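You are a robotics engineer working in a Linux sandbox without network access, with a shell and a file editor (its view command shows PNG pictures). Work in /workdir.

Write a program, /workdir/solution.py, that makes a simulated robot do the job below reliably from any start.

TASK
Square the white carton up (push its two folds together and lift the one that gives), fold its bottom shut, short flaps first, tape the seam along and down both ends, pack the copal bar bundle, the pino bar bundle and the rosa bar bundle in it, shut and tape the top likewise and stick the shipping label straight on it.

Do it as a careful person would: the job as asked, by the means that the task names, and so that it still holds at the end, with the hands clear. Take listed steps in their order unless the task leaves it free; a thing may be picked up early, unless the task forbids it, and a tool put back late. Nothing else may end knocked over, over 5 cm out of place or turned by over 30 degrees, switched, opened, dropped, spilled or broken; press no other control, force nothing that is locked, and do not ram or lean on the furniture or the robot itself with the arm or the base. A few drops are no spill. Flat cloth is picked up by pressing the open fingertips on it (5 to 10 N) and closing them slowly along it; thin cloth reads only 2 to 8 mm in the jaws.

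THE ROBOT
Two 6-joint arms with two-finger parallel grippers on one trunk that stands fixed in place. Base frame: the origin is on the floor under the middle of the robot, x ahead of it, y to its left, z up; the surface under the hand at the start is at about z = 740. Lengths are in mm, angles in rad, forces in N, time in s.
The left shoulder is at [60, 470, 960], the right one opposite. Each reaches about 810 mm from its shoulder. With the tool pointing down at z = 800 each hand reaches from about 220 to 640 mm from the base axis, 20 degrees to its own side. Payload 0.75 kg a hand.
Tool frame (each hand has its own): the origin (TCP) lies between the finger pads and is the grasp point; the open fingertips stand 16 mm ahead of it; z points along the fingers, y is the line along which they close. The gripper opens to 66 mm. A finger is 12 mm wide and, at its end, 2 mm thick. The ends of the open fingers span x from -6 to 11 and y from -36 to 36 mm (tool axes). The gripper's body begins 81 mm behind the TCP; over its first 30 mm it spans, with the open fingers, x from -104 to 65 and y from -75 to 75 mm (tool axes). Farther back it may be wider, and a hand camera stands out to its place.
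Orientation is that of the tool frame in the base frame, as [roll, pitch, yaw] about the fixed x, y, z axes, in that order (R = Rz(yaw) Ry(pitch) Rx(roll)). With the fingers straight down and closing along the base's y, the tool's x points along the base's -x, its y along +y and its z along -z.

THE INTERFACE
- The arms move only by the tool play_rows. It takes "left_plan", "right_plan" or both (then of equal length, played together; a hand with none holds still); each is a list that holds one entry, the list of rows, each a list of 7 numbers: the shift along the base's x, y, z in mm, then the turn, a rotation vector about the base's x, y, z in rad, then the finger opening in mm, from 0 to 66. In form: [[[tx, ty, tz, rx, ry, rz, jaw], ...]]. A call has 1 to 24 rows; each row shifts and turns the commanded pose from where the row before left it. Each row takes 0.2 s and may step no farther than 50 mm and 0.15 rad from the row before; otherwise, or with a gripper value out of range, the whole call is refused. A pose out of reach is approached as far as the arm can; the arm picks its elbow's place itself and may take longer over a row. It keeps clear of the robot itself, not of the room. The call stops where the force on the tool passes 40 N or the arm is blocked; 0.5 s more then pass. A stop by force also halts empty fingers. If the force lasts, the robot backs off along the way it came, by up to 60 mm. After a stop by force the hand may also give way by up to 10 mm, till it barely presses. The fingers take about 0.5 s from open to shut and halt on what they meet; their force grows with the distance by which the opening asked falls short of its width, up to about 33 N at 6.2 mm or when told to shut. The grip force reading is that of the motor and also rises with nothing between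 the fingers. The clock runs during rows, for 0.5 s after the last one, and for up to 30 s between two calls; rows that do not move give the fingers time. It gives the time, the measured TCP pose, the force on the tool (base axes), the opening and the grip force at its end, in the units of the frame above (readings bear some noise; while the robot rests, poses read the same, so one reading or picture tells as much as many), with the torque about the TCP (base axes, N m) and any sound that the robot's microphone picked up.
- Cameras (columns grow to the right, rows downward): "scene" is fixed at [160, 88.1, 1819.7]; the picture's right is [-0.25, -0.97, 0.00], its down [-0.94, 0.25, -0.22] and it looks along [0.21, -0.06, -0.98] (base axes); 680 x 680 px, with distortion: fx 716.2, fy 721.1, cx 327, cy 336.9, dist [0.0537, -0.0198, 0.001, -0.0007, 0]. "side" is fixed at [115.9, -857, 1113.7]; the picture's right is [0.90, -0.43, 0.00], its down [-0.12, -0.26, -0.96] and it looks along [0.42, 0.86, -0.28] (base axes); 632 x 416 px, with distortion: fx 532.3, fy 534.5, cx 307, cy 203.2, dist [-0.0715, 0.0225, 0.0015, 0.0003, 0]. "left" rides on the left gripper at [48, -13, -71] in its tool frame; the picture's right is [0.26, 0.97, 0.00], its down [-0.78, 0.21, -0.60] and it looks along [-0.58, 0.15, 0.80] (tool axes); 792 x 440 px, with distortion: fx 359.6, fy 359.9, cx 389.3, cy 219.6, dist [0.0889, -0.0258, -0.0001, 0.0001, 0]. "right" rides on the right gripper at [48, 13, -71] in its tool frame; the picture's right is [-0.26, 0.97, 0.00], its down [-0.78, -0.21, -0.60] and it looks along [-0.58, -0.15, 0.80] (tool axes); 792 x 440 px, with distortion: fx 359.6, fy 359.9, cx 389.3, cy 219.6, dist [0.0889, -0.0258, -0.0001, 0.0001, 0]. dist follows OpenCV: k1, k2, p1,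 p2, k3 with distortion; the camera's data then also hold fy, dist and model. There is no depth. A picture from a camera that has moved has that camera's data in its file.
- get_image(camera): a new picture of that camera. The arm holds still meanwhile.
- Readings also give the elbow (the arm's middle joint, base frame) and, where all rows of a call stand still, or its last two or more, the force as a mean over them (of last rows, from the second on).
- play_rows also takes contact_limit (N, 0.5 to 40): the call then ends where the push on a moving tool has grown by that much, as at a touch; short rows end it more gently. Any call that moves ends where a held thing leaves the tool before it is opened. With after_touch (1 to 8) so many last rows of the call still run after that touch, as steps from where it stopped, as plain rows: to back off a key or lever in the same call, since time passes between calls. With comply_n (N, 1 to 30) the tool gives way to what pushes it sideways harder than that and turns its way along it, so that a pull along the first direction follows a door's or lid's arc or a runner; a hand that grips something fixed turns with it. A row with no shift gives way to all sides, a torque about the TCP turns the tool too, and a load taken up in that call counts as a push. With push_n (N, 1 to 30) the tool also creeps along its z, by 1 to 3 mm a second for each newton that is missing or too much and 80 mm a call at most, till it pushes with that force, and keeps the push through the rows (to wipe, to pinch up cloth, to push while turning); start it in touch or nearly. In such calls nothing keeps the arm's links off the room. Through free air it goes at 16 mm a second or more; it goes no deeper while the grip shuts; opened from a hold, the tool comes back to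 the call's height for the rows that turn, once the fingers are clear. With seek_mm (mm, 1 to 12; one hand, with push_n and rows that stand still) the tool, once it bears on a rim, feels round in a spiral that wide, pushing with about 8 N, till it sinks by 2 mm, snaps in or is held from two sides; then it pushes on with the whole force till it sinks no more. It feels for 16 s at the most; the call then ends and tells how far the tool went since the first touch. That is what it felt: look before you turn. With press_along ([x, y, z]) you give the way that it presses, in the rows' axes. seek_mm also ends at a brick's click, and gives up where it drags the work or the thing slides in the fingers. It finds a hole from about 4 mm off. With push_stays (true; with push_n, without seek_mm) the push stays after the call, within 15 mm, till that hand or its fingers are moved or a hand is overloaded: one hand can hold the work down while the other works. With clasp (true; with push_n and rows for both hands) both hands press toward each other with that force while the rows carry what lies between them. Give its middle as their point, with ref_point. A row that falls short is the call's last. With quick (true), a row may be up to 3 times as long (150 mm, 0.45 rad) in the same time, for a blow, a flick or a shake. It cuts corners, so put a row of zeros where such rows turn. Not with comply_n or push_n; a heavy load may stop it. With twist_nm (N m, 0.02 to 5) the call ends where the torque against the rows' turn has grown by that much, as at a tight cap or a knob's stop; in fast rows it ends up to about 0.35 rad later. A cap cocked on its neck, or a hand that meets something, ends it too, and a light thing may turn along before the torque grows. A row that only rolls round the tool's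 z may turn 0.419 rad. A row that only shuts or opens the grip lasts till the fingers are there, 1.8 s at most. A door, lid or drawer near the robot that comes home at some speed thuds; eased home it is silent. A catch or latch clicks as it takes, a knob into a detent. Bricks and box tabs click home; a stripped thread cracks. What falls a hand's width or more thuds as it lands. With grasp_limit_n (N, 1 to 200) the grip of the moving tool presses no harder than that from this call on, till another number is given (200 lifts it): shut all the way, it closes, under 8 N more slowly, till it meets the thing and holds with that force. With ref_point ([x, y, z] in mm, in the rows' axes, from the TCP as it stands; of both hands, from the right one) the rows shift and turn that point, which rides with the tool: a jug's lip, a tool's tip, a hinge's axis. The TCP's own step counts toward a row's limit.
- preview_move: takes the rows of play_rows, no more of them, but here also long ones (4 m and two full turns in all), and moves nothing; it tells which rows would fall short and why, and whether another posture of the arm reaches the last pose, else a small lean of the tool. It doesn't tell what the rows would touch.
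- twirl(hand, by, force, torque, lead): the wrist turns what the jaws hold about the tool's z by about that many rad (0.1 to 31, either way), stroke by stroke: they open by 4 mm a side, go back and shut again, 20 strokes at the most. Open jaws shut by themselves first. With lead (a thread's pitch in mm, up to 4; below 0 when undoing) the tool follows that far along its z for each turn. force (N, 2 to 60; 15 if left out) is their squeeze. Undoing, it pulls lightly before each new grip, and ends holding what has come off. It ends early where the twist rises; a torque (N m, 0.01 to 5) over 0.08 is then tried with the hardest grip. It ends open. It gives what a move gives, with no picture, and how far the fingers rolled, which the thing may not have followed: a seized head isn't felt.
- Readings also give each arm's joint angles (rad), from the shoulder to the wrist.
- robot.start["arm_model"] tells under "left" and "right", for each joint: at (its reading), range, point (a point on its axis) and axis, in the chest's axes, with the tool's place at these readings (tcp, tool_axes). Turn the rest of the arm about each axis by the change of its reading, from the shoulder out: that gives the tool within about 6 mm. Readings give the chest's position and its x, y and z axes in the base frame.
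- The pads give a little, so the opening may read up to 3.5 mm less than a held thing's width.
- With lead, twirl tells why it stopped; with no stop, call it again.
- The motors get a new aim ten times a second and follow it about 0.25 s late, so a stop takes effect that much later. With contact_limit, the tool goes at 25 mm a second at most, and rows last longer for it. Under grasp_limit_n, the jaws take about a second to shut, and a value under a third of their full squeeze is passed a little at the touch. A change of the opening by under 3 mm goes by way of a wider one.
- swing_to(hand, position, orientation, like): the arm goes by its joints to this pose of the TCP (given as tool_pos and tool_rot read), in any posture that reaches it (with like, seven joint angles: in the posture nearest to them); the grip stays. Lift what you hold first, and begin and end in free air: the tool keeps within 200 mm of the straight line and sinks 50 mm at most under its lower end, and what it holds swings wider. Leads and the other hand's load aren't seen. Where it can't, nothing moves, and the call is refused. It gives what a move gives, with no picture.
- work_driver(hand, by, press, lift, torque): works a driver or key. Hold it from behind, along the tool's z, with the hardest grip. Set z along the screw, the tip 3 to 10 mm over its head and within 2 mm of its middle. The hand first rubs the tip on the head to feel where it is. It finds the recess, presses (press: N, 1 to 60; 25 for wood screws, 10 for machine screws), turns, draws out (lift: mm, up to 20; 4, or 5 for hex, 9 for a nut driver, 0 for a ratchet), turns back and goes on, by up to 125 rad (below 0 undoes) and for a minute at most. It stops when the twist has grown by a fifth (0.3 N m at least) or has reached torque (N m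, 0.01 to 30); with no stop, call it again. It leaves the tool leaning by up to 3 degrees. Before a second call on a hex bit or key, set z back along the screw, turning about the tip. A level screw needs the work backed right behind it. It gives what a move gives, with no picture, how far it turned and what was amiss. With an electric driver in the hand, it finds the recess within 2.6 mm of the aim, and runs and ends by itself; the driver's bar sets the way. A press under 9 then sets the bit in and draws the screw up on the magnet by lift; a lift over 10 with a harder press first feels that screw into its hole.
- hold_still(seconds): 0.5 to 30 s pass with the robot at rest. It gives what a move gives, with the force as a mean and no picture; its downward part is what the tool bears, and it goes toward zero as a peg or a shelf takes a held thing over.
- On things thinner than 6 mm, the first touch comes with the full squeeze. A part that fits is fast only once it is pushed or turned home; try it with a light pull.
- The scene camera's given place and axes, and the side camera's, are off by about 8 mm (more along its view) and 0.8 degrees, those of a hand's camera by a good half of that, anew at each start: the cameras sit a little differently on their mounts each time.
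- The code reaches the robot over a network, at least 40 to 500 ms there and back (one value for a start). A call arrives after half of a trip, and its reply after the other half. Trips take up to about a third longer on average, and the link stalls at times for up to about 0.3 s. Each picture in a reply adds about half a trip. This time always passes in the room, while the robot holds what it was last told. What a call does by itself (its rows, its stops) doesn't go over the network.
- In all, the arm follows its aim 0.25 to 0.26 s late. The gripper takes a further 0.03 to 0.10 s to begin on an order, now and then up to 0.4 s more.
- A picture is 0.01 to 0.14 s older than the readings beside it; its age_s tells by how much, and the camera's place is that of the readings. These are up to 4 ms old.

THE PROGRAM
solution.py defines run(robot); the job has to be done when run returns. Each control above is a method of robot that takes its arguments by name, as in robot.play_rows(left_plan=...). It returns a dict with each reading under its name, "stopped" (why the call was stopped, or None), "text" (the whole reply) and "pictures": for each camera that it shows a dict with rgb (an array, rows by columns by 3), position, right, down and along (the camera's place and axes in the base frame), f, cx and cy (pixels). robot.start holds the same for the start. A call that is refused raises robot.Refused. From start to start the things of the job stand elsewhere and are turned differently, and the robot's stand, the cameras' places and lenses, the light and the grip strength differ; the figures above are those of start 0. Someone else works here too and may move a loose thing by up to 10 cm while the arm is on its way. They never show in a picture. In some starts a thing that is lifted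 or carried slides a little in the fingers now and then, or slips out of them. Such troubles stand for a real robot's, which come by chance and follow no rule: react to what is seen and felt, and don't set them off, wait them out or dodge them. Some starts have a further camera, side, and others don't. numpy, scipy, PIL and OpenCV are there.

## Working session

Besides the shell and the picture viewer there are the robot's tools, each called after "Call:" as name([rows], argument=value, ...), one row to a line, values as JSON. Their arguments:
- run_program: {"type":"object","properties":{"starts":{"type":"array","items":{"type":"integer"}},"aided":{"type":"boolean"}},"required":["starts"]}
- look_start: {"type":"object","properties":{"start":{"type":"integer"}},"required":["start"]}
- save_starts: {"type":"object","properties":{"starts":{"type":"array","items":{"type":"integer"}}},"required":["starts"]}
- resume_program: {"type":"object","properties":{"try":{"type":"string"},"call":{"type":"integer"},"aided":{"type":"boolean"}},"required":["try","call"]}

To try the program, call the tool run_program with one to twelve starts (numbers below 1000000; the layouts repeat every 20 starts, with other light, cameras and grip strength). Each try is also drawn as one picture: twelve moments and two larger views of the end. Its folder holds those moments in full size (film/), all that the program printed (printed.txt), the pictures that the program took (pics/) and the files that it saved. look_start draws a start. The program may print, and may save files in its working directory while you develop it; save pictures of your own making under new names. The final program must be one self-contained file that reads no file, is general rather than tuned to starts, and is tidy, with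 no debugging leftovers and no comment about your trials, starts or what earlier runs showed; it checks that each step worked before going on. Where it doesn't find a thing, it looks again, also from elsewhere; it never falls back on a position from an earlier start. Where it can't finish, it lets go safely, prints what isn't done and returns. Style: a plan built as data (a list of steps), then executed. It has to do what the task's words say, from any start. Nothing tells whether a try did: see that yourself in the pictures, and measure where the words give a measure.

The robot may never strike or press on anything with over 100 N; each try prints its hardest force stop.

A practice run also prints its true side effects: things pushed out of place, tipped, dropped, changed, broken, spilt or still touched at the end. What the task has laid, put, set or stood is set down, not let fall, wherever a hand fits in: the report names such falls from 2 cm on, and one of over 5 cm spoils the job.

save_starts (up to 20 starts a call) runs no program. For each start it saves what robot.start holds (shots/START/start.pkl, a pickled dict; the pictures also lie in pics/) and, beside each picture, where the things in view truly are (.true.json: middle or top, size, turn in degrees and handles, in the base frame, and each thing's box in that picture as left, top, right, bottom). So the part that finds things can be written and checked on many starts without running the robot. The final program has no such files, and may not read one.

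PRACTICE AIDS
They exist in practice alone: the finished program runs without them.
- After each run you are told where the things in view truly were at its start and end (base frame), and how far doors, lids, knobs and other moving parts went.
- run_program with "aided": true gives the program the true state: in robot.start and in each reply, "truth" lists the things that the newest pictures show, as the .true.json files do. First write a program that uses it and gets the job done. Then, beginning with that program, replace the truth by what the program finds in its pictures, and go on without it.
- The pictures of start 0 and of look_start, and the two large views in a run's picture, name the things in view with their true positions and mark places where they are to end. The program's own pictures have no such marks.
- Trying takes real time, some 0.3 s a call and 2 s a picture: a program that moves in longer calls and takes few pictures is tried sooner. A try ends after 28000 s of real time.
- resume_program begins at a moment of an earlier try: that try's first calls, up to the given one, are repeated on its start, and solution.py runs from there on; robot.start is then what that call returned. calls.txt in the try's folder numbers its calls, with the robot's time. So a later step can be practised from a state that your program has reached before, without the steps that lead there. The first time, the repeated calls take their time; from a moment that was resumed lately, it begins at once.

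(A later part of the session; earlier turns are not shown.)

```bash
cd /workdir/dev; cat src/40_things.py src/45_sight.py src/50_start.py
```

```text
# ---------------------------------------------------------------- the things

PALE = "card wrap pino rosa"


@functools.lru_cache(64)
def grid_of(parts, step):
    return np.concatenate([part.points(step) for part in parts])


class Thing:
    """Something made of parts. Marks are level patches of colour by which it is first spotted."""

    parts = marks = ()
    yaws = range(-180, 180, 5)
    spread = 10, 10, 1.5, 0, 0, 4   # how far it may be shifted and turned from where it is expected
    height = 0                      # of its origin, as it lies on the bench at first

    def __init__(self, name, p=None, R=np.eye(3)):
        self.name, self.p, self.R = name, Z * (TABLE + self.height) if p is None else p, R

    def blocks(self):
        return [part.moved(self.p, self.R) for part in self.parts]

    def firm_blocks(self):
        return self.blocks()

    def points(self, step=20):
        return self.p + grid_of(self.parts, step) @ self.R.T

    @property
    def yaw(self):
        return yaw_of(self.R[:, 0])

    @property
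    def foot(self):
        return vec(*self.p[:2], TABLE)

    @property
    def place(self):
        return vec(*self.foot[:2], self.yaw)

    def placed(self, x, y, yaw):
        return changed(self, p=vec(x, y, TABLE + self.height), R=level(yaw))

    def shifted(self, shift):
        return changed(self, p=self.p + shift)

    def sliding(self, place):
        """Its states on a straight way to a place."""
        return [self.placed(*step) for step in np.linspace(self.place, place, 6)[1:]]

    def nudged(self, x, axes):
        return changed(self, p=self.p + axes @ x[:3], R=spin(axes @ np.radians(x[3:6])) @ self.R)

    def grip(self, tip, R):
        """A place of the fingertips and a turn of the tool, in the thing's own axes."""
        return (tip - self.p) @ self.R, self.R.T @ R

    def gripped(self, grip, off=NO_PUSH, **way):
        """The way at which a hand has that grip on it, or is off it by a shift."""
        return Way(tip=self.p + self.R @ grip[0] + off, R=self.R @ grip[1], **way)

    def brought(self, grip, **way):
        """The way at which a hand with that grip has brought it here."""
        return self.gripped(grip, leaves=self, **way)

    def held(self, tip, tool, grip):
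        """The thing, where it is in that grip with the fingertips there and the tool turned so."""
        R = tool @ grip[1].T
        return changed(self, p=tip - R @ grip[0], R=R)


class Bundle(Thing):
    yaws = range(-90, 90, 4)
    parts = Block((0, 0, 12.5), (86.5, 17, 12), PALE + " copal"),

    @property
    def marks(self):
        return Block((0, 0, 20), (83, 13, 0), PALE + " copal"), Block((0, 0, 20), (20, 13, 0), self.name)


class Label(Thing):
    """Its x points from the edge that overhangs the feeder to the far edge."""

    parts = Block((0, 0, 0), (45, 30, 0.1), "card"),


class Feeder(Thing):
    outlet = vec(-38, 0, 75)
    parts = Block((4.5, 0, 37), (54, 59, 37), "slate black"), Label.parts[0].moved(outlet, np.eye(3))
    marks = (Block((30, 0, 75), (24, 55, 0), "slate"), Block((-20, 46, 75), (25, 10, 0), "slate"),
             Block((-20, -46, 75), (25, 10, 0), "slate"), Block(outlet, (41, 26, 0), "card"))

    @property
    def label(self):
        return Label("label", self.p + self.R @ self.outlet, self.R)


class Leaflet(Thing):
    yaws = range(-40, 41, 3)
    parts = Block((-21, 0, 132.5), (1, 210, 151), "card", turn(Y, 30)),
    marks = (Block((-80, 0, 0), (15, 205, 0), PALE),
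             Block((-80, 228, 0), (16, 12, 0), "bench"), Block((-80, -228, 0), (16, 12, 0), "bench"))


class Gun(Thing):
    """The tape gun. Its x runs along the handle to the head, its z along the roll's axle."""

    height = 27
    home = None                                  # its place at first
    hold = vec(46, 0, -17), leaning(X, 49, Z)    # the grip in which it hangs
    roller = vec(235, -34, 0)
    parts = (Block((5, 0, 0), (63, 10.5, 16), "red"), Drum((130, 26.5, 0), (53, 53, 26), "tape"),
             Drum((130, 26.5, 26), (37, 37, 1), "red"), Drum(roller, (12, 12, 27), "black slate tape"))
    marks = (Block((5, 0, 40), (58, 9, 0), "red"), Drum((130, 26.5, 53), (33, 33, 0), "red"),
             Drum((130, 26.5, 53), (50, 50, 0), "red tape"))


CARD = 3.6
LENGTH, WIDTH, FLAP = 210.0, 130.0, 65.0                  # inner sizes
END, SIDE = LENGTH / 2 + CARD / 2, WIDTH / 2 + CARD / 2   # from the middle to the middle of a wall
LONG_CREASE, SHORT_CREASE = 48.0, 44.0                    # from the middle to the flaps' creases
BOTTOM, TOP = 0, 1
LONG, SHORT = slice(0, 4, 2), slice(1, 4, 2)


@functools.lru_cache(64)
def carton_parts(opened, folds):
    """The four walls, the four bottom flaps and the four top flaps."""
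    reach = WIDTH * vec(cos(opened), 0, sin(opened))
    left, right = vec(-LENGTH, 0, -WIDTH) / 2, vec(LENGTH, 0, -WIDTH) / 2
    corners = left, right, right + reach, left + reach, left
    walls, flaps = [], ([], [])
    for i, (a, b) in enumerate(zip(corners, corners[1:])):
        half, along = norm(b - a) / 2, unit(b - a)
        inward, crease = vec(-along[2], 0, along[0]), (LONG_CREASE, SHORT_CREASE)[i % 2]
        middle = (a + b - inward * CARD) / 2
        walls.append(Block(middle, (half, crease, CARD / 2), PALE, vec(along, Y, inward).T))
        for end, out in enumerate((-Y, Y)):
            c, s = cos(folds[4 * end + i]), sin(folds[4 * end + i])
            axes = vec(along, out * c + inward * s, inward * c - out * s)
            flaps[end].append(Block(middle + out * crease + axes[1] * FLAP / 2,
                                    (half - 3, FLAP / 2, CARD / 2), PALE, axes.T))
    return *walls, *flaps[BOTTOM], *flaps[TOP]


class Carton(Thing):
    """Its x runs along it, y from bottom to top, z from the front wall to the back wall."""

    yaws = range(-150, -9, 3)
    height = WIDTH / 2 + CARD   # its origin is the middle that it has when square
    opened = 2.0                # angle between the front wall and the end walls
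    flaps = np.zeros((2, 4))    # folded inward, by end and wall

    @property
    def parts(self):
        return carton_parts(self.opened, tuple(self.flaps.flat))

    def firm_blocks(self):
        return self.folded(LONG, -150).blocks()

    @property
    def marks(self):
        if self.opened < 45:
            return Block((WIDTH / 2, 0, 10), (165, 108, 0), "card"),
        return Block((0, 0, 45), (END, SIDE if self.stands else 110, 0), PALE + " tape"),

    @property
    def spread(self):
        if self.stands:
            return 10, 10, 1.5, 1, 1, 4, 2, *[1.5 if self.folds.min() > 80 else 8] * 4
        return 10, 10, 1, 0, 0, 4, 1 + self.opened / 20

    @property
    def stands(self):
        return abs(self.R[2, 1]) > 0.7

    @property
    def upper(self):
        return TOP if self.R[2, 1] > 0 else BOTTOM

    @property
    def folds(self):
        return self.flaps[self.upper]

    @property
    def rim(self):
        """Height of the upper long creases over the bench."""
        return 2 * LONG_CREASE + (CARD / 2 if self.upper == TOP else FLAP)

    @property
    def yaw(self):
        """Heading of the long axis, toward the robot's right."""
        return wrap(super().yaw + 70, 180) - 70

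    @property
    def foot(self):
        middle = self.p + self.stands * self.R[:, 0] * WIDTH / 2 * cos(self.opened)
        return vec(*middle[:2], TABLE)

    @property
    def axes(self):
        """The foot, the long axis and the level axis across it, which points away from the robot."""
        return self.foot, heading(self.yaw), heading(self.yaw + 90)

    def wall(self, outward):
        """The number of the wall that faces that way."""
        return int(np.argmax(vec(-Z, X, Z, -X) @ (outward @ self.R)))

    def fold(self, outward):
        """How far the upper flap of that wall is folded in."""
        return self.folds[self.wall(outward)]

    def on_flap(self, outward, angle, radius):
        """A point on the upper flap of that wall, were it folded so far, and the normal of its outer face."""
        wall = self.blocks()[self.wall(outward)]
        hinge = vec(*wall.p[:2], TABLE + self.rim - LONG_CREASE + wall.half[1])
        outward = heading(yaw_of(-wall.R[:, 2]))
        return hinge + radius * (Z * cos(angle) - outward * sin(angle)), outward * cos(angle) + Z * sin(angle)

    def placed(self, x, y, yaw):
        R = level(yaw - self.yaw)
        return changed(self, p=vec(x, y, TABLE) + R @ (self.p - self.foot), R=R @ self.R)

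    def rolled(self, x, y, swivel, roll, lift=0):
        """Rolled about its long axis and turned about the upright, with its lowest edge lift over the bench."""
        carton = changed(self, p=vec(x, y, 0), R=level(swivel) @ turn(self.axes[1], roll) @ self.R)
        return carton.shifted(Z * (TABLE + lift - carton.points(1000)[:, 2].min()))

    def folded(self, which, angle):
        flaps = self.flaps.copy()
        flaps[self.upper, which] = angle
        return changed(self, flaps=flaps)

    def nudged(self, x, axes):
        carton = self.folded(slice(4), self.folds + x[7:11])
        return changed(Thing.nudged(carton, x, axes), opened=self.opened + x[6])


# ---------------------------------------------------------------- seeing

CELL = 4.0
BENCH_GRID = np.stack(np.meshgrid(np.arange(100, 900, CELL), np.arange(-820, 560, CELL), TABLE,
                                  indexing="ij"), -1)[:, :, 0]


def white_of(views):
    """The colour in which a camera shows white card; if that is overexposed, the bench tells it."""
    points = BENCH_GRID[50:160:2, 90:280:2]
    pixels = 1.0 + np.concatenate([v.rgb[tuple(v.pixels(points[v.shows(points)]).astype(int))] for v in views])
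    brownest = np.argsort(pixels[:, 0] / pixels[:, 2])[int(0.65 * len(pixels)):int(0.9 * len(pixels))]
    white = np.median(pixels[brownest], 0) / (0.57, 0.46, 0.363)
    card = pixels[norm(pixels / white - 1) < 0.2]
    return np.median(card, 0) if len(card) > 200 and white.max() < 245 else white


def evidence(views, points, paints, screens=()):
    """From 1 where all the views show the points in those colours to -1 where they show others."""
    votes, weights = 0, 0.02
    for view in views:
        weight = view.shows(points, screens) * unit(view.p - points)[..., 2] ** 2
        votes = votes + weight * (2 * view.painted(points, paints) - 1)
        weights = weights + weight
    return votes / weights


def sightings(thing, views, others, within=2000):
    """Yield the thing, placed where its marks and a rim of bare bench fit the views best, then next best."""
    marks = thing.marks
    cells = int(max(norm(mark.p[:2]) + norm(mark.half) for mark in marks) / CELL) + 6
    near = np.abs(BENCH_GRID - thing.foot) < within + cells * CELL
    grid = BENCH_GRID[near[:, 0, 0]][:, near[0, :, 1]]
    taken = np.any([block.distance(grid) < 12 for block in others], 0)
    maps = [np.where(taken, -float(paints != "bench"), evidence(views, grid + Z * height, paints, others))
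            for height, paints in [(mark.p[2], mark.paints) for mark in marks] + [(0, "bench")]]
    patch = np.stack(np.mgrid[-cells:cells + 1, -cells:cells + 1, :1], -1)[:, :, 0] * CELL
    scores = []
    for yaw in thing.yaws:
        gaps = [mark.distance(patch @ level(yaw) + Z * mark.p[2]) for mark in marks]
        shapes = [gap < 1 for gap in gaps] + [np.abs(np.min(gaps, 0) - 14) < 6]
        *inside, rim = (cv2.filter2D(m, -1, shape / shape.sum(), borderType=cv2.BORDER_CONSTANT)
                        for m, shape in zip(maps, shapes))
        scores.append(np.mean(inside, 0) + np.min(inside, 0) + rim)
    scores = vec(scores)
    for _ in range(4):
        k, i, j = np.unravel_index(scores.argmax(), scores.shape)
        yield thing.placed(*grid[i, j, :2], thing.yaws[k])
        scores[:, norm(grid - grid[i, j]) < 60] = -np.inf


def outline_profiles(parts, view, others, reach):
    """Look across the parts' outline, wherever the view shows it, for edges within reach.

    Gives for each point its part, its place in that part, the direction across the outline,
    the offsets that were looked at, how much like an edge each is, and the size of a pixel.
    """
    rows = vec([[i, *row] for i, part in enumerate(parts) for row in part.outline((view.p - part.p) @ part.R)])
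    index, local = rows[:, 0].astype(int), rows[:, 1:4]
    points = on_parts(parts, index, local)
    out = unit(np.cross(on_parts(parts, index, local + rows[:, 4:]) - points, points - view.p))
    out *= np.sign(((points - on_parts(parts, index, 0 * local)) * out).sum(1))[:, None]
    depth, rays = norm(points - view.p), unit(points + 2.5 * out - view.p)
    seen = view.shows(points, others)
    for i, part in enumerate(parts):
        alike = vec([15 if other.paints == part.paints else -8 for other in parts])
        seen &= (index == i) | (part.depth(view.p, rays) > depth + alike[index])
    index, local, points, out, pixel = (a[seen] for a in (index, local, points, out, depth / view.K[0, 0]))
    step = np.maximum(0.8 * pixel, reach / 22)
    offsets = np.outer(step, np.arange(-24, 25))
    line = points[:, None] + offsets[..., None] * out[:, None]
    colour, own = view.colours(line), view.painted(line, "")
    for paints in {part.paints for part in parts}:
        some = np.isin(index, [i for i, part in enumerate(parts) if part.paints == paints])
        own[some] = view.painted(line[some], paints)
    change = norm(colour[:, 4:-2] - colour[:, 2:-4]) + 1e-6
    peak = (change / ndimage.maximum_filter1d(change, 7, axis=1)) ** 6
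    edge = peak * change**2 / (change**2 + 0.08**2) * own[:, :-6] * np.where(own[:, 6:], 0.4, 1)
    return index, local, out, offsets[:, 3:-3], edge, pixel


def on_parts(parts, index, local):
    p, R = vec([part.p for part in parts]), vec([part.R for part in parts])
    return p[index] + np.einsum("nij,nj->ni", R[index], local)


def outline_edges(thing, views, others, reach):
    parts = thing.blocks()
    return [np.concatenate(column) for column in zip(*(outline_profiles(parts, v, others, reach) for v in views))]


def support(thing, views, others):
    """The share of the thing's outline along which the views show an edge."""
    *_, offsets, edge, pixel = outline_edges(thing, views, others, 0)
    return ((edge * (np.abs(offsets) < 1.5 + pixel[:, None])).max(1) > 0.2).sum() / (len(edge) + 8)


def fit(thing, views, others, spread, axes=np.eye(3), reaches=(24, 12, 6, 4)):
    """The thing, nudged till its outline lies on the edges in the views.

    spread tells how far its shift (3), turn (3) and shape (5) may be off.
    """
    spread = np.pad(vec(spread), (0, 11 - len(spread)))
    freedoms = np.diag(spread)[spread > 0]
    x = np.zeros(len(freedoms))
    for reach in reaches:
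        index, local, out, offsets, edge, pixel = outline_edges(thing.nudged(x @ freedoms, axes), views, others, reach)
        here, *moved = (on_parts(thing.nudged(y @ freedoms, axes).blocks(), index, local)
                        for y in (x, *(x + 0.01 * np.eye(len(x)))))
        J = np.stack([((points - here) * out).sum(1) / 0.01 for points in moved], 1)
        dx = 0 * x
        for blur in reach * np.geomspace(0.6, 0.25, 8):
            variance = blur**2 + 0.5 * pixel**2
            odds = edge * np.exp(-(offsets - (J @ dx)[:, None]) ** 2 / (2 * variance[:, None])) + 1e-9
            weight = 0.3 * odds.sum(1) / (odds.sum(1) + 0.6) / variance
            found = (odds * offsets).sum(1) / odds.sum(1)
            dx = np.linalg.solve(J.T @ (J * weight[:, None]) + np.eye(len(x)), J.T @ (weight * found) - x)
        x += dx
    return thing.nudged(x @ freedoms, axes)


def recognise(guesses, views, others, doubted=0):
    """The first guess that fits the views, fitted; the first few are doubted, unless they fit very well."""
    found, most = None, 0.52
    for count, guess in enumerate(guesses):
        thing = fit(guess, views, others, guess.spread)
        share = support(thing, views, others)
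        if share > most:
            found, most = thing, share + 0.03
        if found and (share > 0.8 or count >= doubted):
            break
    return found


@Motion("look at the bench", (210, 270, 150, 340, 430, 550), (1070, 1020), (0, -40, 40, -90))
def viewing(rig, arm, target, swivel, distance, height, roll):
    p = vec(*(target - level(swivel * arm.side) @ arm.toward(target) * distance)[:2], height)
    yield {arm: [Way(p, gaze(arm, p, target, roll), 66, hop=True)]}


def gaze(arm, p, target, roll):
    """The tool rotation at p that shows the target in the hand's camera, beside the fingers."""
    R = frame(target - p, -Z) @ turn(Z, roll * arm.side)
    return R @ frame(vec(-0.35, 0.09 * arm.side, 0.93), X).T


def overview(rig, target, swivel=0, free=None):
    """Pictures of a place from the fixed cameras and from the free hands, which go to see it."""
    arms = free or rig.arms
    rig.go({arm: viewing.plan(rig, arm, target, swivel)[0][arm] for arm in arms})
    return rig.glance(*arms)


def locate(rig, name, views=None, free=None):
    """Find the named thing in these views, or else in new ones from here and there; give the views."""
    def looks():
        if views:
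            yield views, 120
        gathered = []
        for swivel, within in (0, 160), (-30, 2000), (25, 2000):
            gathered += overview(rig, thing.p, swivel, free)
            yield gathered, within

    thing, others = rig.things[name], rig.blocks(name)
    for some, within in looks():
        found = recognise(itertools.chain([thing], sightings(thing, some, others, within)), some, others, 1)
        if found:
            rig.note(found)
            return some
    raise Trouble(f"the {name} is not to be seen")


def grip_on(rig, arm, name, grip, spread, watching):
    """How the hand truly holds the named thing, which it should have in that grip; None if that is not seen."""
    views, others = rig.glance(*watching), rig.blocks(name)
    thing = rig.things[name].held(arm.tip, arm.pose[1], grip)
    thing = fit(thing, views, others, spread, thing.R)
    return thing.grip(arm.tip, arm.pose[1]) if support(thing, views, others) > 0.4 else None



# ---------------------------------------------------------------- steps: getting ready

BUNDLES = "copal", "pino", "rosa"
BENCH_MIDDLE = vec(560, -110, 780)
LOOKOUTS = ((460, 160, 1080, 30), (260, 320, 1000, -10), (260, 140, 1100, -170),
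            (340, 240, 1020, -100), (450, 300, 950, -120), (280, 480, 960, -40))


def check(good, complaint):
    if not good:
        raise Trouble(complaint)


def approach(rig, name, motion, *arguments, free=None):
    """Go to where a motion begins and look at the named thing again; give the motion's other phases."""
    for _ in range(4):
        before, variant = rig.things[name], motion.variant(rig, *arguments)
        first = next(motion.phases(rig, *arguments, *variant))
        rig.go(first)
        locate(rig, name, rig.glance(*first), free)
        if norm(rig.things[name].points(1000) - before.points(1000)).max() < 18:
            first, *rest = motion.phases(rig, *arguments, *variant)
            rig.go({arm: [changed(route[-1], hop=False)] for arm, route in first.items()})
            return rest
    raise Trouble(f"the {name} does not stay in its place")


def calibrate(rig):
    """Look at the bench from several postures and find the errors of joints and cameras."""
    rig.album = []
    for arm in rig.arms:
        rig.swing(arm, vec(380, 200 * arm.side - 40, 1060), DOWN)
    for x, y, z, roll in LOOKOUTS:
        places = {arm: vec(x, y * arm.side - 40, z) for arm in rig.arms}
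        rig.travel({arm: Way(p, gaze(arm, p, BENCH_MIDDLE, roll), 66) for arm, p in places.items()})
        rig.call("hold_still", seconds=0.5)
        rig.album += [rig.look(arm.name) for arm in rig.arms]
    rig.park(*rig.arms)
    rig.album += rig.glance()
    goals = [arm.ik(*arm.goal) - arm.offsets for arm in rig.arms]
    rig.camera_errors, miss = fit_errors(rig.album, rig.arms)
    for arm, q in zip(rig.arms, goals):
        arm.goal = arm.fk(q + arm.offsets)
    check(miss < 0.002, "the pictures do not agree")


def survey(rig):
    """Find the things on the bench, and the bench's height and extent."""
    views = rig.album + [rig.look(arm.name) for arm in rig.arms]
    rig.whites = {name: white_of([v for v in views if v.name == name]) for name in rig.camera_errors}
    views = [view.develop(rig.whites[view.name]) for view in views]
    rig.things, heights = {}, []
    for thing in Gun("gun"), Feeder("feeder"), Carton("carton"), Leaflet("leaflet"), *map(Bundle, BUNDLES):
        others, doubted = rig.blocks(), 0 if thing.name in BUNDLES else 3   # the bundles have one outline
        found = recognise(sightings(thing, views, others), views, others, doubted)
        for y in -150, 150, -400:
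            if not found:
                views += overview(rig, vec(480, y, TABLE))
                found = recognise(sightings(thing, views, others), views, others, doubted)
        check(found or thing.name == "leaflet", f"the {thing.name} is not to be seen")
        if found:
            heights.append(fit(rig.note(found), views, others, (3, 3, 6), reaches=(8, 4)).p[2] - thing.p[2])
    shift = -Z * np.median(heights)
    rig.shift_origin(shift)
    for view in views:
        view.p = view.p + shift
    for name, thing in rig.things.items():
        thing = changed(thing, p=thing.foot + Z * thing.height)
        rig.note(fit(thing, views, rig.blocks(name), (3, 3, 0, 0, 0, 1), reaches=(6, 4)))
    rig.things["gun"].home = rig.things["gun"].place
    rig.bare = evidence(views, BENCH_GRID, "bench", rig.blocks()) > 0
```

```bash
cd /workdir/dev; cat src/55_bundles.py src/65_flaps.py
```

```text
# ---------------------------------------------------------------- steps: the bundles

WORK_AREA = Block((330, -250, TABLE), (190, 370, 200))   # what both hands reach, with room for them
FLOOR = 2 * CARD
SLOTS = dict(zip(BUNDLES, (-1, 1, 0)))                   # near side, far side, middle


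def lowering(arm, states, grip):
    """Phases that take a bundle through the states, let go of it and go back."""
    yield {arm: [state.brought(grip, speed=100) for state in states] + [stay()]}
    yield {arm: [stay(4, jaw=38)] + [state.gripped(grip, speed=100) for state in states[-2::-1]]}


@Motion("move a bundle", (10, 20, 28), (0, 20, -20), (0, 180), (10, 30, -5), touches=("carton",))
def fetching(rig, name, states, lean, along, about, draw):
    bundle = rig.things[name]
    bundle = changed(bundle, R=bundle.R @ level(about))
    grip = vec(along, 0, 13.5), leaning(X, lean, -X)
    raised = bundle.shifted(32 * Z - draw * bundle.R[:, 0] * bundle.R[0, 0])
    yield {rig.left: [bundle.gripped(grip, 100 * Z, jaw=48, hop=True)]}
    yield {rig.left: [bundle.gripped(grip, speed=100), stay(2), stay(4, jaw=0)]}
    yield {rig.left: [raised.brought(grip, speed=80), raised.shifted(Z * (states[0].p - raised.p)).brought(grip),
                      states[0].brought(grip, hop=True)]}
    yield from lowering(rig.left, states, grip)


def move_bundle(rig, name, states):
    arm = rig.left

    def go_holding(phase):
        rig.go(phase)
        check(20 < arm.width < 40, f"the {name} bundle is not in the hand")

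    take, carry, *_ = approach(rig, name, fetching, name, states)
    go_holding(take)
    go_holding(carry)
    meant = states[0].grip(carry[arm][-1].tip, carry[arm][-1].R)
    seen = grip_on(rig, arm, name, meant, (8, 0, 3, 0, 6), [arm]) or meant
    lower, leave = lowering(arm, states, (seen[0], meant[1]))
    go_holding(lower)
    rig.go(leave)


def make_room(rig, name):
    """Lay a bundle aside if it lies where the carton is to be worked on."""
    def states(place):
        return [bundle.placed(*place).shifted(Z * up) for up in (40, 10, 0.5)]

    def margin(place, enough):
        there = bundle.placed(*place)
        points = there.points()
        if WORK_AREA.distance(points).min() < 0 or not rig.is_bare(there.p + (points - there.p) * 1.15):
            return -np.inf
        gap = clearance(there, rig.blocks(name)) - 18
        return gap if gap <= enough else min(gap, fetching.room(rig, name, states(place), enough=enough))

    if WORK_AREA.distance(rig.things[name].points()).min() > -3:
        return
    locate(rig, name, rig.glance())
    bundle = rig.things[name]
    places = sorted(itertools.product(range(280, 660, 20), range(140, 480, 15), (0, -25, 25, -50, -90)),
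                    key=lambda place: norm(place[:2] - bundle.p[:2]) + abs(place[2]) / 2)
    move_bundle(rig, name, states(choose("lay a bundle aside", margin, places)))
    rig.go({rig.left: [Way(by=70 * Z)]})
    locate(rig, name, rig.glance(rig.left))
    check(WORK_AREA.distance(rig.things[name].points()).min() > -12, f"the {name} bundle is still in the way")


def slot(rig, name):
    """The states of a bundle on its way down into the carton; at the sides it leans, for the hand's sake."""
    (foot, u, n), side = rig.carton.axes, SLOTS[name]
    bundle = changed(rig.things[name], R=turn(u, 11 * side) @ frame(Z, u))
    return [changed(bundle, p=foot + n * side * out + Z * (FLOOR + 1.3 + 3 * abs(side) + up))
            for out, up in ((18, 180), (27, 25), (30, 0))]


def pack(rig, name):
    rig.park(rig.right)
    move_bundle(rig, name, slot(rig, name))
    check(norm(rig.left.pose[0] - rig.left.goal[0]) < 10, "the hand is caught in the carton")
    del rig.things[name]
    locate(rig, "carton", rig.glance(rig.left))


@Motion("part the bundles", (10, 20, 28), touches=("carton",))
def parting(rig, lean):
    foot, u, _ = rig.carton.axes
    yield {rig.left: [Way(tip=foot + 200 * Z, R=leaning(u, lean, -u), jaw=0, hop=True), Way(tip=foot + 45 * Z),
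                      Way(tip=foot + 14 * Z, speed=60), *(stay(jaw=jaw) for jaw in range(16, 53, 6)), stay(3)]}
    yield {rig.left: [stay(2, jaw=20), Way(tip=foot + 200 * Z)]}


def part_bundles(rig):
    """Push the first two bundles to the walls, so that the third can lie between them."""
    spread, leave = parting.plan(rig)
    rig.go(spread)
    width = rig.left.width
    rig.go(leave)
    check(width > 44, "the bundles do not part")
    locate(rig, "carton", rig.glance(rig.left))


# ---------------------------------------------------------------- steps: the flaps

@Motion("spread a long flap", (30, 40, 48), (0, 25, -25, 50, 75), (0, 90, -90))
def spreading(rig, arm, tilt, swivel, roll):
    carton = rig.carton
    outward = carton.axes[2] * arm.side
    R = leaning(level(swivel) @ -outward, tilt, -Z * arm.side) @ level(roll)

    def at(angle, force=0, gap=6, up=0, **way):
        point, normal = carton.on_flap(outward, -angle, 48)
        return Way(tip=point - gap * normal + Z * up, R=R, jaw=0, push=normal * force, speed=80, **way)

    yield {arm: [at(0, 0, 28, 70, hop=True), at(0, 0, 28), at(0, 0, 14), at(20, 4, 9),
                 *(at(angle, 7) for angle in (40, 55, 70, 85, 98)), stay(8, leaves=carton.folded(LONG, -85)),
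                 at(80, 3), at(60, 0, 15), at(60, 0, 15, 90, leaves=carton.folded(LONG, -49))]}


def spread_long_flaps(rig):
    """Bend the long flaps outward, so that the hand fits between them."""
    if rig.carton.folds[LONG].max() > -35:
        rig.go({arm: spreading.plan(rig, arm)[0][arm] for arm in rig.arms})
        locate(rig, "carton")
    check(rig.carton.folds[LONG].max() < -35, "the long flaps do not stay apart")


@Motion("fold the short flaps", (25, 30), (8, 12, 16), (5, 10, 0))
def short_folding(rig, left_tilt, last_tilt, right_tilt):
    def route(arm):
        outward = -u * arm.side

        def at(angle, radius, force=0, up=0, **way):
            point, normal = carton.on_flap(outward, angle, radius)
            R = leaning(-u, right_tilt, -n)
            if arm is rig.left:
                R = leaning(u, np.interp(angle, (105, 155), (left_tilt, last_tilt)), u)
                point += outward * 0.4 * up - 2 * normal + R[:, 0] * 6 * np.clip((angle - 60) / 20, -1, 1)
            return Way(tip=point + 4 * normal + Z * up, R=R, jaw=0, push=-normal * force, **way)

        begin = min(carton.fold(outward), 0) - 18
        return [at(begin, 50, up=70, hop=True), at(begin, 50),
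                *(at(angle, 48, min(4, angle / 10), speed=70) for angle in (0, 20, 40, 60, 75, 90)),
                *(at(angle, 42, 5, speed=70) for angle in (105, 120, 138)), at(155, 42, 5, speed=40), stay(52),
                at(115, 45, 2), at(90, 45), at(90, 45, up=110, leaves=carton.folded(SHORT, 88))]

    carton, (_, u, n) = rig.carton, rig.carton.axes
    yield {arm: route(arm) for arm in rig.arms}


def fold_short_flaps(rig):
    """Fold both short flaps far into the carton, so that they spring back to level."""
    if rig.carton.folds[LONG].max() < 25:
        rig.go(*short_folding.plan(rig))
        locate(rig, "carton")
        check(rig.carton.folds[SHORT].min() > 76, "the short flaps do not stay down")


@Motion("fold the long flaps", (-35, -25, -45), (30, 45, 15), (35, 42))
def long_folding(rig, left_swivel, right_swivel, tilt):
    carton, (_, u, n) = rig.carton, rig.carton.axes
    lean = level(left_swivel) @ u

    def at(arm, angle, force=0, up=0, out=0, roll=22, speed=60, **way):
        outward = n * arm.side
        point, normal = carton.on_flap(outward, angle, 47)
        thick = np.interp(angle, (0, 90), (1, 6.5) if arm is rig.left else (8, 4))
        tip = point - 20 * u + thick * normal + Z * up + outward * out
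        if arm is rig.left:   # one finger folds; in the end the other holds the near flap too
            R = turn(lean, -roll) @ leaning(lean, tilt, -Z)
            return Way(tip=tip - 28 * R[:, 1], R=R, jaw=54, push=-normal * force, speed=speed, **way)
        return Way(tip=tip, R=leaning(level(right_swivel) @ n, 35, Z), jaw=0, push=-normal * force, speed=speed, **way)

    def route(arm):
        rest = min(carton.fold(n * arm.side), 0)
        begin = rest - 20
        out = 30 * (begin < -35)
        return [at(arm, begin, 0, 85, out, hop=True), at(arm, begin, 0, 0, out, speed=150),
                at(arm, begin, speed=150),
                *(at(arm, angle, min(9, (angle - rest) / 8)) for angle in (rest, rest / 2, 0, 20, 40, 60, 75, 90, 90))]

    yield {arm: route(arm) for arm in rig.arms}
    yield {rig.left: [at(rig.left, 90, 7, roll=5, speed=80), at(rig.left, 90, 16, roll=0, speed=80),
                      stay(leaves=carton.folded(slice(4), 90))]}
    yield {rig.right: [Way(by=20 * Z - 20 * n), Way(by=70 * Z - 70 * n)]}


def fold_long_flaps(rig):
    """Fold both long flaps shut; the left hand goes on holding them."""
    rig.go(*long_folding.plan(rig))
    check(rig.left.tip[2] < TABLE + rig.carton.rim + 16, "the long flaps do not shut")
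    locate(rig, "carton", free=[rig.right])


# ---------------------------------------------------------------- steps: tape and label

SWIVELS = 0, -3, 3, -6, 6, -9, 9, -12, 12


def on_handle(gun, swivel):
    """Where the TCP and the tool are when they take the lying gun, and the direction to its head."""
    ahead = heading(gun.yaw + swivel)
    return gun.p + gun.R @ (40, 0, -4), frame(-Z, ahead), ahead


@Motion("take the tape gun", SWIVELS, (0.7, 0.4), touches=("gun",))
def gun_taking(rig, swivel, reach):
    p, R, ahead = on_handle(rig.things["gun"], swivel)
    yield {rig.right: [Way(p + 110 * Z, R, 50, hop=True)]}
    yield {rig.right: [Way(p + 15 * Z), Way(p, rows=3), stay()]}
    yield {rig.right: [stay(6, jaw=0)]}
    yield {rig.right: [*(Way(p + 200 * (Z * sin(a) + ahead * reach * (1 - cos(a))), speed=100)
                         for a in (15, 30, 45, 60)), Way(by=30 * Z, speed=100), stay(2)]}
    yield {rig.right: [stay(3), Way(p + 270 * Z)]}


def take_gun(rig):
    """Lift the gun in a light grip, so that it swings head down till its handle meets the hand."""
    arm, gun = rig.right, rig.things["gun"]
    down, shut, lift, tighten = approach(rig, "gun", gun_taking, free=[arm])
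    rig.go(down)
    rig.go(shut, grasp_limit_n=13)
    check(17 < arm.width < 26, "the gun is not in the hand")
    arm.carried = 3.5, (vec(105, 15, 0) - gun.hold[0]) @ gun.hold[1] + TIP * Z
    rig.go(lift)
    rig.go(tighten, grasp_limit_n=200)
    check(17 < arm.width < 26, "the gun is not in the hand")


@Motion("lay the tape gun back", SWIVELS, (1, 0.6))
def gun_laying(rig, swivel, reach):
    gun = rig.things["gun"]
    p, R, ahead = on_handle(gun, swivel)
    p = p - 8 * ahead
    yield {rig.right: [gun.held(p + 244 * Z + 80 * reach * ahead, R, gun.hold).brought(gun.hold, hop=True),
                       *(Way(p + 205 * (Z * sin(a) + ahead * reach * (1 - cos(a))) + Z * a / 2, speed=80)
                         for a in (55, 45, 35, 25, 15, 7, 0)), stay()]}
    yield {rig.right: [stay(4, jaw=50, leaves=gun), Way(by=120 * Z)]}


def return_gun(rig):
    arm, gun = rig.right, rig.things["gun"]
    if arm.carried[0]:
        lower, leave = gun_laying.plan(rig.supposing(gun.placed(*gun.home)))
        rig.go(lower)
        arm.carried = 0.0, Z
        rig.go(leave)
        locate(rig, "gun", rig.glance(arm), [arm])


# The roller's place along the seam and over the lid, the gun's lean, its push along and up, and the speed.
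STROKE_START = -150, 30, 5, 0, 0, 100
STROKE = (((-136, -48, -52, 0, 0, 100), (-116, -48, -52, 6, 0, 30), (-116, 6, -52, 6, 2, 25),
           (-111, 16, -42, 5, 2, 30), (-104, 17, -32, 4, 1, 30), (-98, 15, -24, 3, 0, 30),
           (-95, 11, -20, 2, -6, 30), (-50, 11, -12, 3, -6, 40)),
          ((20, 11, -12, 2, -6, 50), (90, 11, 25, 2, -6, 50), (110, 11, 35, 2, -5, 25), (128, 8, 55, 0, 0, 30),
           (131, -11, 68, 0, 0, 30), (117, -11, 68, -6, 0, 25), (117, -35, 68, -6, -2, 25)),
          ((115, -42, 40, -5, 0, 40), (116, -42, 24, -4, 0, 40)),
          ((160, -30, 10, 0, 0, 80), (180, 55, 5, 0, 0, 100)))


@Motion("tape the seam", (0, 4, -4, 8, -8), (-60, -45), (48, 40))
def taping(rig, cant, swivel, tilt):
    carton, gun, (foot, u, n) = rig.carton, rig.things["gun"], rig.carton.axes
    lid = foot + Z * (carton.rim + 2)

    def at(along, up, lean, push, lift, _):
        R = turn(u, cant) @ frame(-n, u * sin(lean) - Z * cos(lean))
        there = changed(gun, p=lid - u * along + Z * up - R @ gun.roller, R=R)
        return there.brought(gun.hold, push=Z * lift - u * push, speed=240)

    def stretch(*stages):
        route = []
        for a, b in zip(stages, stages[1:]):
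            d = vec(b) - a
            count = int(max(norm(d[:2]) / (0.2 * b[5]), abs(d[2]) / 5, norm(d[3:5]) / 2)) + 1
            route += [at(*(a + t * d)) for t in fractions(count)]
        return {rig.right: route + [stay()]}

    beside = lid + 54 * n - 20 * u + 5 * Z
    yield {rig.right: [changed(at(*STROKE_START), hop=True)]}
    yield stretch(STROKE_START, STROKE_START, *STROKE[0])
    yield {rig.left: [Way(tip=beside + 25 * Z, R=leaning(level(swivel) @ u, tilt, -Z), jaw=0, speed=90),
                      Way(tip=beside + 2 * Z, speed=90), Way(tip=beside, push=-20 * Z, rows=2, leaves=carton)]}
    for before, stages in zip(STROKE, STROKE[1:]):
        yield stretch(before[-1], *stages)


def tape_seam(rig):
    """Roll the tape up the right end, along the seam and down the left end, and cut it there."""
    left, right = rig.arms
    rig.go(taping.plan(rig)[0], {left: [Way(push=-22 * Z)]})
    gun = rig.things["gun"]
    hold = grip_on(rig, right, "gun", gun.hold, (8, 3, 8, 0, 5, 1), rig.arms)
    check(hold, "the gun does not hang as it should")
    rig.note(changed(gun, hold=hold))
    _, begin, *rest = taping.plan(rig)
    rig.go(begin, {left: [Way(by=25 * Z, speed=90)]}, *rest, {left: [Way(by=30 * Z), Way(by=60 * Z + 100 * Y)]})


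def shows_tape(views, carton, point, normal):
    """Whether the carton's face is much less blue at a point than to its sides, in most views of it."""
    points, votes = point + np.outer((0, 42, -42), carton.axes[2]), 0
    for view in views:
        if view.shows(points).all() and unit(view.p - point) @ normal > 0.25:
            red, _, blue = view.colours(points).T
            blueness = blue / red
            votes += np.sign(0.75 * blueness[1:].max() - blueness[0]) * (unit(view.p - point) @ normal) ** 2
    return votes > 0


def check_tape(rig):
    foot, u, _ = rig.carton.axes
    rig.go({arm: viewing.plan(rig, arm, foot + Z * rig.carton.rim - u * arm.side * 70, swivel)[0][arm]
            for arm, swivel in zip(rig.arms, (15, -60))})
    views = locate(rig, "carton", rig.glance(*rig.arms))
    carton, (foot, u, _) = rig.carton, rig.carton.axes
    lid = foot + Z * (carton.rim + 2)
    spots = [(lid + u * along, Z) for along in range(-100, 101, 20)]
    spots += [(lid + out * (END + 2) - Z * down, out) for out in (u, -u) for down in (12, 30, 49)]
    check(all(shows_tape(views, carton, *spot) for spot in spots), "the tape has gaps")


def label_laying(rig, grip):
    """Phases that lay the label on the front top flap, far edge first, and press it on."""
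    carton, (left, right), (foot, u, n) = rig.carton, rig.arms, rig.carton.axes
    middle = foot - carton.R[:, 2] * 30 + Z * (carton.rim + 2)
    flat = Label("label", middle, frame(Z, u)).gripped(grip)
    span = 45 - grip[0][0]

    def arc(angle, up=0, **way):
        return Way(tip=flat.tip + span * (u * (1 - cos(angle)) + Z * sin(angle)) + Z * up, R=flat.R, **way)

    def over(along, up, force=0, **way):
        return Way(tip=middle + u * along + Z * up, R=leaning(-u, 12, -Z), jaw=30, push=-Z * force, speed=80, **way)

    yield {left: [arc(36, 55, hop=True), arc(36, 8), stay(2), *(arc(angle, speed=30) for angle in (34, 25, 15, 5))],
           right: [over(110, 70, hop=True)]}
    yield {right: [over(25, 25), over(25, 2), over(25, -1, 10), stay(2, leaves=carton)]}
    yield {left: [Way(by=4 * Z, jaw=8), stay(2), Way(by=4 * Z - 30 * u, speed=30), Way(by=30 * Z - 30 * u, speed=60),
                  Way(by=80 * Z + 100 * Y)]}
    yield {right: [way for along in (0, -20, -38, 38) for way in
                   (Way(by=12 * Z, speed=80), over(along, 10), over(along, -1, 10), stay(2))] + [Way(by=100 * Z)]}


@Motion("stick the label on", (0, -15, 15, -30, -45), (65, 58), (1, -1), touches=("feeder", "carton"))
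def labelling(rig, swivel, tilt, sense):
    label = rig.things["feeder"].label
    toward = heading(swivel)
    grip, back = (vec(-31, 0, 0), leaning(toward, tilt, np.cross(Z, toward) * sense)), -label.R @ toward
    yield {rig.left: [label.gripped(grip, 35 * back + 80 * Z, jaw=26, hop=True)]}
    yield {rig.left: [label.gripped(grip, 32 * back), label.gripped(grip, rows=4), stay(), stay(4, jaw=0),
                      Way(by=15 * Z + 5 * back, speed=30), Way(by=40 * Z + 30 * back, speed=40), Way(by=70 * Z)]}
    yield from label_laying(rig, grip)


def stick_label(rig):
    rig.park(rig.right)
    rig.go(*approach(rig, "feeder", labelling))
    locate(rig, "carton")
```

```bash
cd /workdir/dev; cat dry.py; cat harness.py; cat ed.py; cat o p
```

```text
# dry.py [layouts]: kinematic dry run of the whole plan
import lib; from lib import *
import sys
class Fake:
    class Refused(Exception): pass
    def __init__(s,g): s.g=g; s.start={}; s.t=0
    def out(s,t):
        s.t+=t; r=dict(time=s.t,stopped=None)
        for a in s.g.arms:
            p,R=a.fk(a.ik(*a.goal)-a.offsets); fs=[f.name for f in traceback.extract_stack()]; w=33 if 'move_bundle' in fs else 21 if a.side<0 and ('take_gun' in fs or a.carried[0]) else 0
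            r.update({a.name+'_tool_pos':p-s.g.origin,a.name+'_tool_rot':Rotation.from_matrix(R).as_euler('xyz'),a.name+'_gripper_width':max(a.jaw,w),a.name+'_wrist_force':[0,0,0],'heard':'snap'})
        return r
    def play_rows(s,**k): return s.out(len((k.get('left_plan') or k['right_plan'])[0])*.2+.8)
    def swing_to(s,**k): return s.out(3)
    def hold_still(s,seconds): return s.out(seconds+.3)
DevRig.look=lambda s,c:None; DevRig.true=lambda *a:None
def _loc(g,name,views=None,free=None):
    if not views: overview(g,g.things[name].p,0,free)
lib.shows_tape=lambda *a:True; lib.locate=_loc; lib.grip_on=lambda g,a,n,grip,*r:grip; lib.evidence=lambda v,p,*a:np.ones(p.shape[:-1])
def rig_of(s):
    g=loads(f'/workdir/dev/surveys/{s}.pkl')[0]; g.robot=Spy(Fake(g)); return g
def f(s,upto=99):
    g=rig_of(s); O=[]; t0=time.time()
    for i,st in enumerate(PLAN[:upto]):
        if i<2: continue
        lib.log=lambda *a:O.append(f'{i}:'+' '.join(map(str,a)).strip().replace('choose ',''))
        try: st.action(g,*st.arguments)
        except Trouble as e: O.append(f'{i} TROUBLE {e}'); break
    log(f'*{s} sim{g.robot.time:.0f} cpu{time.time()-t0:.0f}',' | '.join(O)); return g
if __name__=='__main__':
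    from multiprocessing import Pool
    def h(s): f(s,int(os.environ.get('UPTO',99)))
    Pool(2).map(h,[int(a) for a in sys.argv[1:]] or range(20,40),1)


# ================================================================ DEV HARNESS
import os, pickle, time, builtins, glob, traceback, io
np.set_printoptions(suppress=True,precision=1,linewidth=220)
T0=time.time(); REAL=os.getcwd().startswith('/workdir/runs'); cv2.setNumThreads(1)
def log(*a):
    s=' '.join(' '.join(map(str,a)).split()).replace('[ ','[').replace(', ',',')
    if REAL:
        with open('out.txt','a') as f: builtins.print(s,file=f)
    else: builtins.print(s,flush=True)
print=lambda *a:log('!!',*a)
I=lambda v:np.round(v).astype(int)
class Pk(pickle.Pickler):
    def persistent_id(s,o):
        if isinstance(o,type) and o.__module__==Rig.__module__ and globals().get(o.__name__) is o: return o.__name__
class Un(pickle.Unpickler):
    def persistent_load(s,k): return globals()[k]
def dump(o,f,mode='ab'):
    if REAL or mode=='wb':
        with open(f,mode) as f: Pk(f).dump(o)
def loads(f):
    out=[]
    with open(f,'rb') as f:
        while True:
            try: out.append(Un(f).load())
            except (EOFError,pickle.UnpicklingError): return out
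View.__getstate__=lambda s:{k:v for k,v in vars(s).items() if k not in('rgb','image','paints','arm_depth')}
class Spy:
    def __init__(s,robot): s.r=robot; s.start=robot.start; s.Refused=robot.Refused; s.n=0; s.pics=0; s.truth={}; s.time=0; s.note(s.start)
    def note(s,r):
        s.time=r.get('time',s.time)
        for t in r.get('truth',[]): s.truth[t['name'].replace('white carton ','')]=dict(t,n=s.n)
    def __getattr__(s,k):
        def f(**a):
            r=getattr(s.r,k)(**a); s.n+=1; s.note(r); s.reply=r; return r
        return f
NAMES=dict(gun='red tape gun',feeder='label feeder',leaflet='leaflet',label='shipping label',**{n:n+' bar bundle' for n in BUNDLES})
def true_carton(T,fresh=0):
    n=max(t['n'] for k,t in T.items() if 'wall' in k or 'flap' in k); F={k:t for k,t in T.items() if t['n']>=n-fresh}; c=Carton('carton')
    c.opened=max((T[k] for k in('left wall','right wall') if k in T),key=lambda t:t['n'])['now']
    c.flaps=vec([[T.get(f'{s} {e} flap',{}).get('now',0) for s in('front','right','back','left')] for e in('bottom','top')])
    names=['white carton','right wall','back wall','left wall']+[f'{s} {e} flap' for e in('bottom','top') for s in('front','right','back','left')]
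    m,p=map(vec,zip(*[(b.p,F[k]['centre']) for k,b in zip(names,c.parts) if k in F])); c.R=Rotation.align_vectors(p-p.mean(0),m-m.mean(0))[0].as_matrix(); c.p=p.mean(0)-c.R@m.mean(0); return c
def true_thing(T,name,shift=None):
    if 'white carton' not in T: return None
    if name=='carton': th=true_carton(T)
    else:
        t=T.get(NAMES[name])
        if not t: return None
        th=dict(gun=Gun,feeder=Feeder,leaflet=Leaflet,label=Label).get(name,Bundle)(name)
        th=th.placed(*(t['handles'][0] if name=='gun' else t['centre'])[:2],t['yaw']+90*(name!='gun')); th.tilt=t['tilt']
        if name in BUNDLES or name=='label': th.p[2]=t['centre'][2]-12.5*(name!='label')
    if shift: th=changed(th,p=shift[1]@th.p+shift[0],R=shift[1]@th.R)
    return th
def cstr(c): return f"{I(c.place)} k{np.degrees(np.arcsin(np.clip(c.R[2,1],-1,1))):.0f} z{c.p[2]-740:.0f} o{c.opened:.0f} f{I(c.folds)}" if c.opened>8 else str(I(c.place))
def error_of(a,t):
    e=np.r_[(a.foot-t.foot)[:2],a.p[2]-t.p[2],wrap(a.yaw-t.yaw,180)]
    return np.r_[e,a.opened-t.opened,a.folds-t.folds] if a.name=='carton' and t.opened>8 else e
def gun_truth(g):
    t=g.robot.truth.get('red tape gun')
    if not t or not g.shift: return
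    R=g.right; Q=R.pose[1]; h,c=[(g.shift[1]@vec(x)+g.shift[0]-R.tip)@Q for x in(t['handles'][0],t['centre'])]
    d=c-h; G=leaning(X,np.degrees(np.arctan2(d[2],d[0])),Z); G=level(9.63-yaw_of(G@d))@G; return vec(94.3,16,2)-G@c,G
gstr=lambda h:f'{I(h[0])}/{np.degrees(np.arcsin(h[1][0,2])):.1f}/{np.degrees(np.arcsin(h[1][0,1])):.1f}' if h else '-'
class DevRig(Rig):
    shift=None
    def __getstate__(s): return {k:v for k,v in vars(s).items() if k not in('robot','album')}
    def true(s,name): return true_thing(s.robot.truth,name,s.shift)
    def call(s,control,**a):
        n=s.robot.n
        try: Rig.call(s,control,**a)
        finally:
            if s.robot.n>n and REAL:
                r=s.robot.reply; h=str(r.get('heard') or '')
                if h: log('  heard',f'#{s.robot.n}',{k:h.count(k) for k in('rip','snap','thud','click','crack') if k in h} or h)
                if r['stopped']: s.say(control)
                dump(dict(n=s.robot.n,time=r['time'],control=control,args=a,truth=s.robot.truth,arms=s.arms,heard=h,text=r['text'] if r['stopped'] else '',torque=[r[x.name+'_ft_torque'] for x in s.arms]),'log.pkl')
    def look(s,c):
        v=Rig.look(s,c); v.n=s.robot.n; dump(dict(view=v,truth=s.robot.truth,things=s.things,shift=s.shift),'views.pkl'); return v
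    def feel_down(s):
        h=Rig.feel_down(s)
        if REAL: log('  floors',{a.name[0]:round(float(v),1) for a,v in h.items()})
        return h
    def say(s,tag,*x):
        log(f"#{s.robot.n} {tag}",*[f"| {a.name[0]} {I(a.tip)} F{I(a.force)} w{a.width:.0f}" for a in s.arms],*x)
_locate,_grip_on,_attempt,_choose,_support=locate,grip_on,attempt,choose,support; SUP=[]
def support(*a,**k):
    r=_support(*a,**k); SUP.append(int(10*r)); return r
def locate(g,name,views=None,free=None):
    old=g.things[name]; SUP.clear()
    try: out=_locate(g,name,views,free)
    except Trouble:
        t=g.true(name); log(f'  LOST {name} #{g.robot.n}',SUP[:12],t and (cstr(t) if name=='carton' else (I(t.p),round(t.yaw),t.tilt)))
        if not(HELP and t): raise
        g.note(changed(old,**vars(t))); return g.glance(*g.arms)
    a,t=g.things[name],g.true(name); s=f'  see {name} #{g.robot.n} {cstr(a) if name=="carton" else I(a.place)} s{SUP[:5]} moved{I(error_of(a,old)[[0,1,3]])}'
    if t:
        e=error_of(a,t); bad=np.abs(e[:4]).max()>6 or np.abs(e).max()>9; s+=f' err{I(e)}'+' BAD'*int(bad)
        if bad and HELP: g.note(changed(a,**vars(t)))
    log(s); return out
def grip_on(g,arm,name,grip,*a):
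    SUP.clear(); r=_grip_on(g,arm,name,grip,*a); t=None
    if name=='gun': t=gun_truth(g)
    elif g.true(name): t=changed(g.things[name].held(arm.tip,arm.pose[1],grip),p=g.true(name).p).grip(arm.tip,arm.pose[1])
    s=f'  grip {name} #{g.robot.n} meant{gstr(grip)} seen{gstr(r)} true{gstr(t)} s{SUP} w{arm.width}'
    if name=='gun' and t:
        e=(Gun.roller-r[0])@r[1]@t[1].T-(Gun.roller-t[0]) if r else vec(99); s+=f' roller err{I(e)}'
        if HELP and norm(e)>8: r=t; s+=' BAD'
    log(s); return r
def why(f):
    global margins
    W=[]; old=margins
    def spy(ways,blocks=(),touched=(),cargo=None):
        names=[a.name[0]+k for a in ways for k in('.reach','.jump')]+[f'{a.name[0]}.{k}' for a in ways for k in['bench','stand']+[f'b{I(b.p)}' for b in blocks]+[f't{I(b.p)}' for b in touched]]+['arms']
        for k,m in zip(names,old(ways,blocks,touched,cargo)):
            i=np.unravel_index(m.argmin(),m.shape); x=''
            if 'reach' in k:
                a=[a for a in ways if a.name[0]==k[0]][0]; p,R,_=poses(a,ways[a],999); q=a.ik(p[i[0]],R[i[0]])-a.offsets; j=np.minimum(q-JOINT_MIN,JOINT_MAX-q); x=f'q{j.argmin()+1}={q[j.argmin()]:.1f}' if abs(300*j.min()-m.min())<.01 else ''
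            W.append((m.min(),f'{k}{[int(j) for j in i]}{x}')); yield m
    margins=spy
    try: m=f()
    finally: margins=old
    return f'm{m:.0f} '+(min(W)[1] if min(W)[0]<=m else 'thing')*int(m<10)
def variant(s,rig,*a):
    o,m=best(s.margin(rig,*a),s.options)
    if m<TALK: log('  plan',s.purpose,o,why(lambda:least(s.rooms(rig,*a,*o),-np.inf)))
    if m<-3 and REAL: raise Trouble('there is no room to '+s.purpose)
    return o
Motion.variant=variant; TALK=4; SPLIT={}
def choose(what,margin,options):
    t=time.time(); o,m=best(margin,options)
    if what=='move the hands':
        if m<TALK: log('  travel',[getattr(x,'name',x) for x in o],why(lambda:margin(o,0)),[f.name for f in traceback.extract_stack()[-5:-3]])
    else: log('  choose',what.split()[0],o if o is None else I(o),f'm{m:.0f} {time.time()-t:.0f}s')
    if m<-3 and REAL or o is None: raise Trouble('there is no room to '+what)
    return o
def attempt(g,title,action,*args):
    i=next((i for i,s in enumerate(PLAN) if s.title==title),None); sp=g.robot
    if i is not None and REAL:
        dump(dict(i=i,n=sp.n,time=sp.time,truth=sp.truth,rig=g),'marks.pkl'); t=g.true('carton')
        log(f'={i} {action.__name__} #{sp.n} {sp.time:.0f}s',cstr(t) if t and cstr(t)!=getattr(g,'said','') else ''); g.said=t and cstr(t)
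    global CALL_ROWS; CALL_ROWS=SPLIT.get(i,24)
    ok=_attempt(g,title,action,*args)
    if action is survey and ok and g.true('carton'):
        a,b=map(vec,zip(*[(t.foot,g.true(k).foot) for k,t in g.things.items() if g.true(k) and norm(t.foot-g.true(k).foot)<25])); A,B=a-a.mean(0),b-b.mean(0)
        R=about_z(np.cross(B,A)[:,2].sum()/(B*B).sum()); g.shift=a.mean(0)-R@b.mean(0),R
        log('  survey',f'z{g.origin[2]:.1f} front {g.bench_front}',*[f'{k}{I(e)}' for k,t in g.things.items() if g.true(k) and np.abs(e:=error_of(t,g.true(k))).max()>2.5],'' if 'leaflet' in g.things else 'NO LEAFLET')
    return ok
def report(g):
    c=g.true('carton')
    if c:
        o,u,n=c.axes; log('END',cstr(c),'low',I(c.flaps[1-c.upper]),*[f'{k}{I((t.p-o)@frame(Z,u))}/{wrap(t.yaw-c.yaw,180):.0f}/{t.tilt}' for k in(*BUNDLES,'label') if (t:=g.true(k))])
    log(f'END #{g.robot.n} {g.robot.time:.0f}s real {time.time()-T0:.0f} cpu {time.process_time():.0f}')
def run(robot):
    sp=Spy(robot); g=DevRig(sp); i=0
    if sp.time>2:
        ms=[m for r,n in RESUME for m in loads(f'/workdir/runs/{r}/marks.pkl') if m['n']==n]
        m=min(ms,key=lambda m:sum(norm(a.read-b.read) for a,b in zip(m['rig'].arms,g.arms))+abs(m['time']-sp.time)/100)
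        g=m['rig']; g.robot=sp; sp.n=m['n']; sp.truth=m['truth'] if sp.truth else {}; i=m['i']
    try: execute(g,i)
    except Exception as e: log('EXC',repr(e),[f'{f.name}:{f.line[:70]}' for f in traceback.extract_tb(e.__traceback__)[-4:]])
    report(g)
def ed(f,*pairs):
    f=f if '/' in f or f.endswith('.py') else __import__('glob').glob(f'/workdir/dev/src/{f}*')[0]; s=open(f).read()
    for a,b in zip(pairs[::2],pairs[1::2]):
        if '...' in a and a not in s:
            x,y=a.split('...',1) if a.count('...')==1 else a.split('…'); i=s.index(x); j=s.index(y,i+len(x)); s=s[:i]+b+s[j+len(y):]
        else:
            assert s.count(a)==1,(s.count(a),a); s=s.replace(a,b)
    open(f,'w').write(s)
#!/bin/bash
date +%H:%M; for f in /workdir/runs/$1*/out.txt; do echo "--- $(basename $(dirname $f))"; sed 's/  */ /g; s/\[ /[/g; s/None/-/g; s/, /,/g; s/play_ //' $f | cut -c1-${2:-220}; done
#!/bin/bash
# p RUN [width]: short logs: hides good 'see' lines
./o $1 ${2:-170} | awk '/^see/ && !/BAD/ && !/carton.* k/ {next} /^choose|^grip (copal|pino|rosa)|=[0-4] |^survey/ {next} {print}' | sed 's/ err\[[-0-9 ]*\]$//; s/the commanded pose is now the measured one//; s/see carton/sc/'
```

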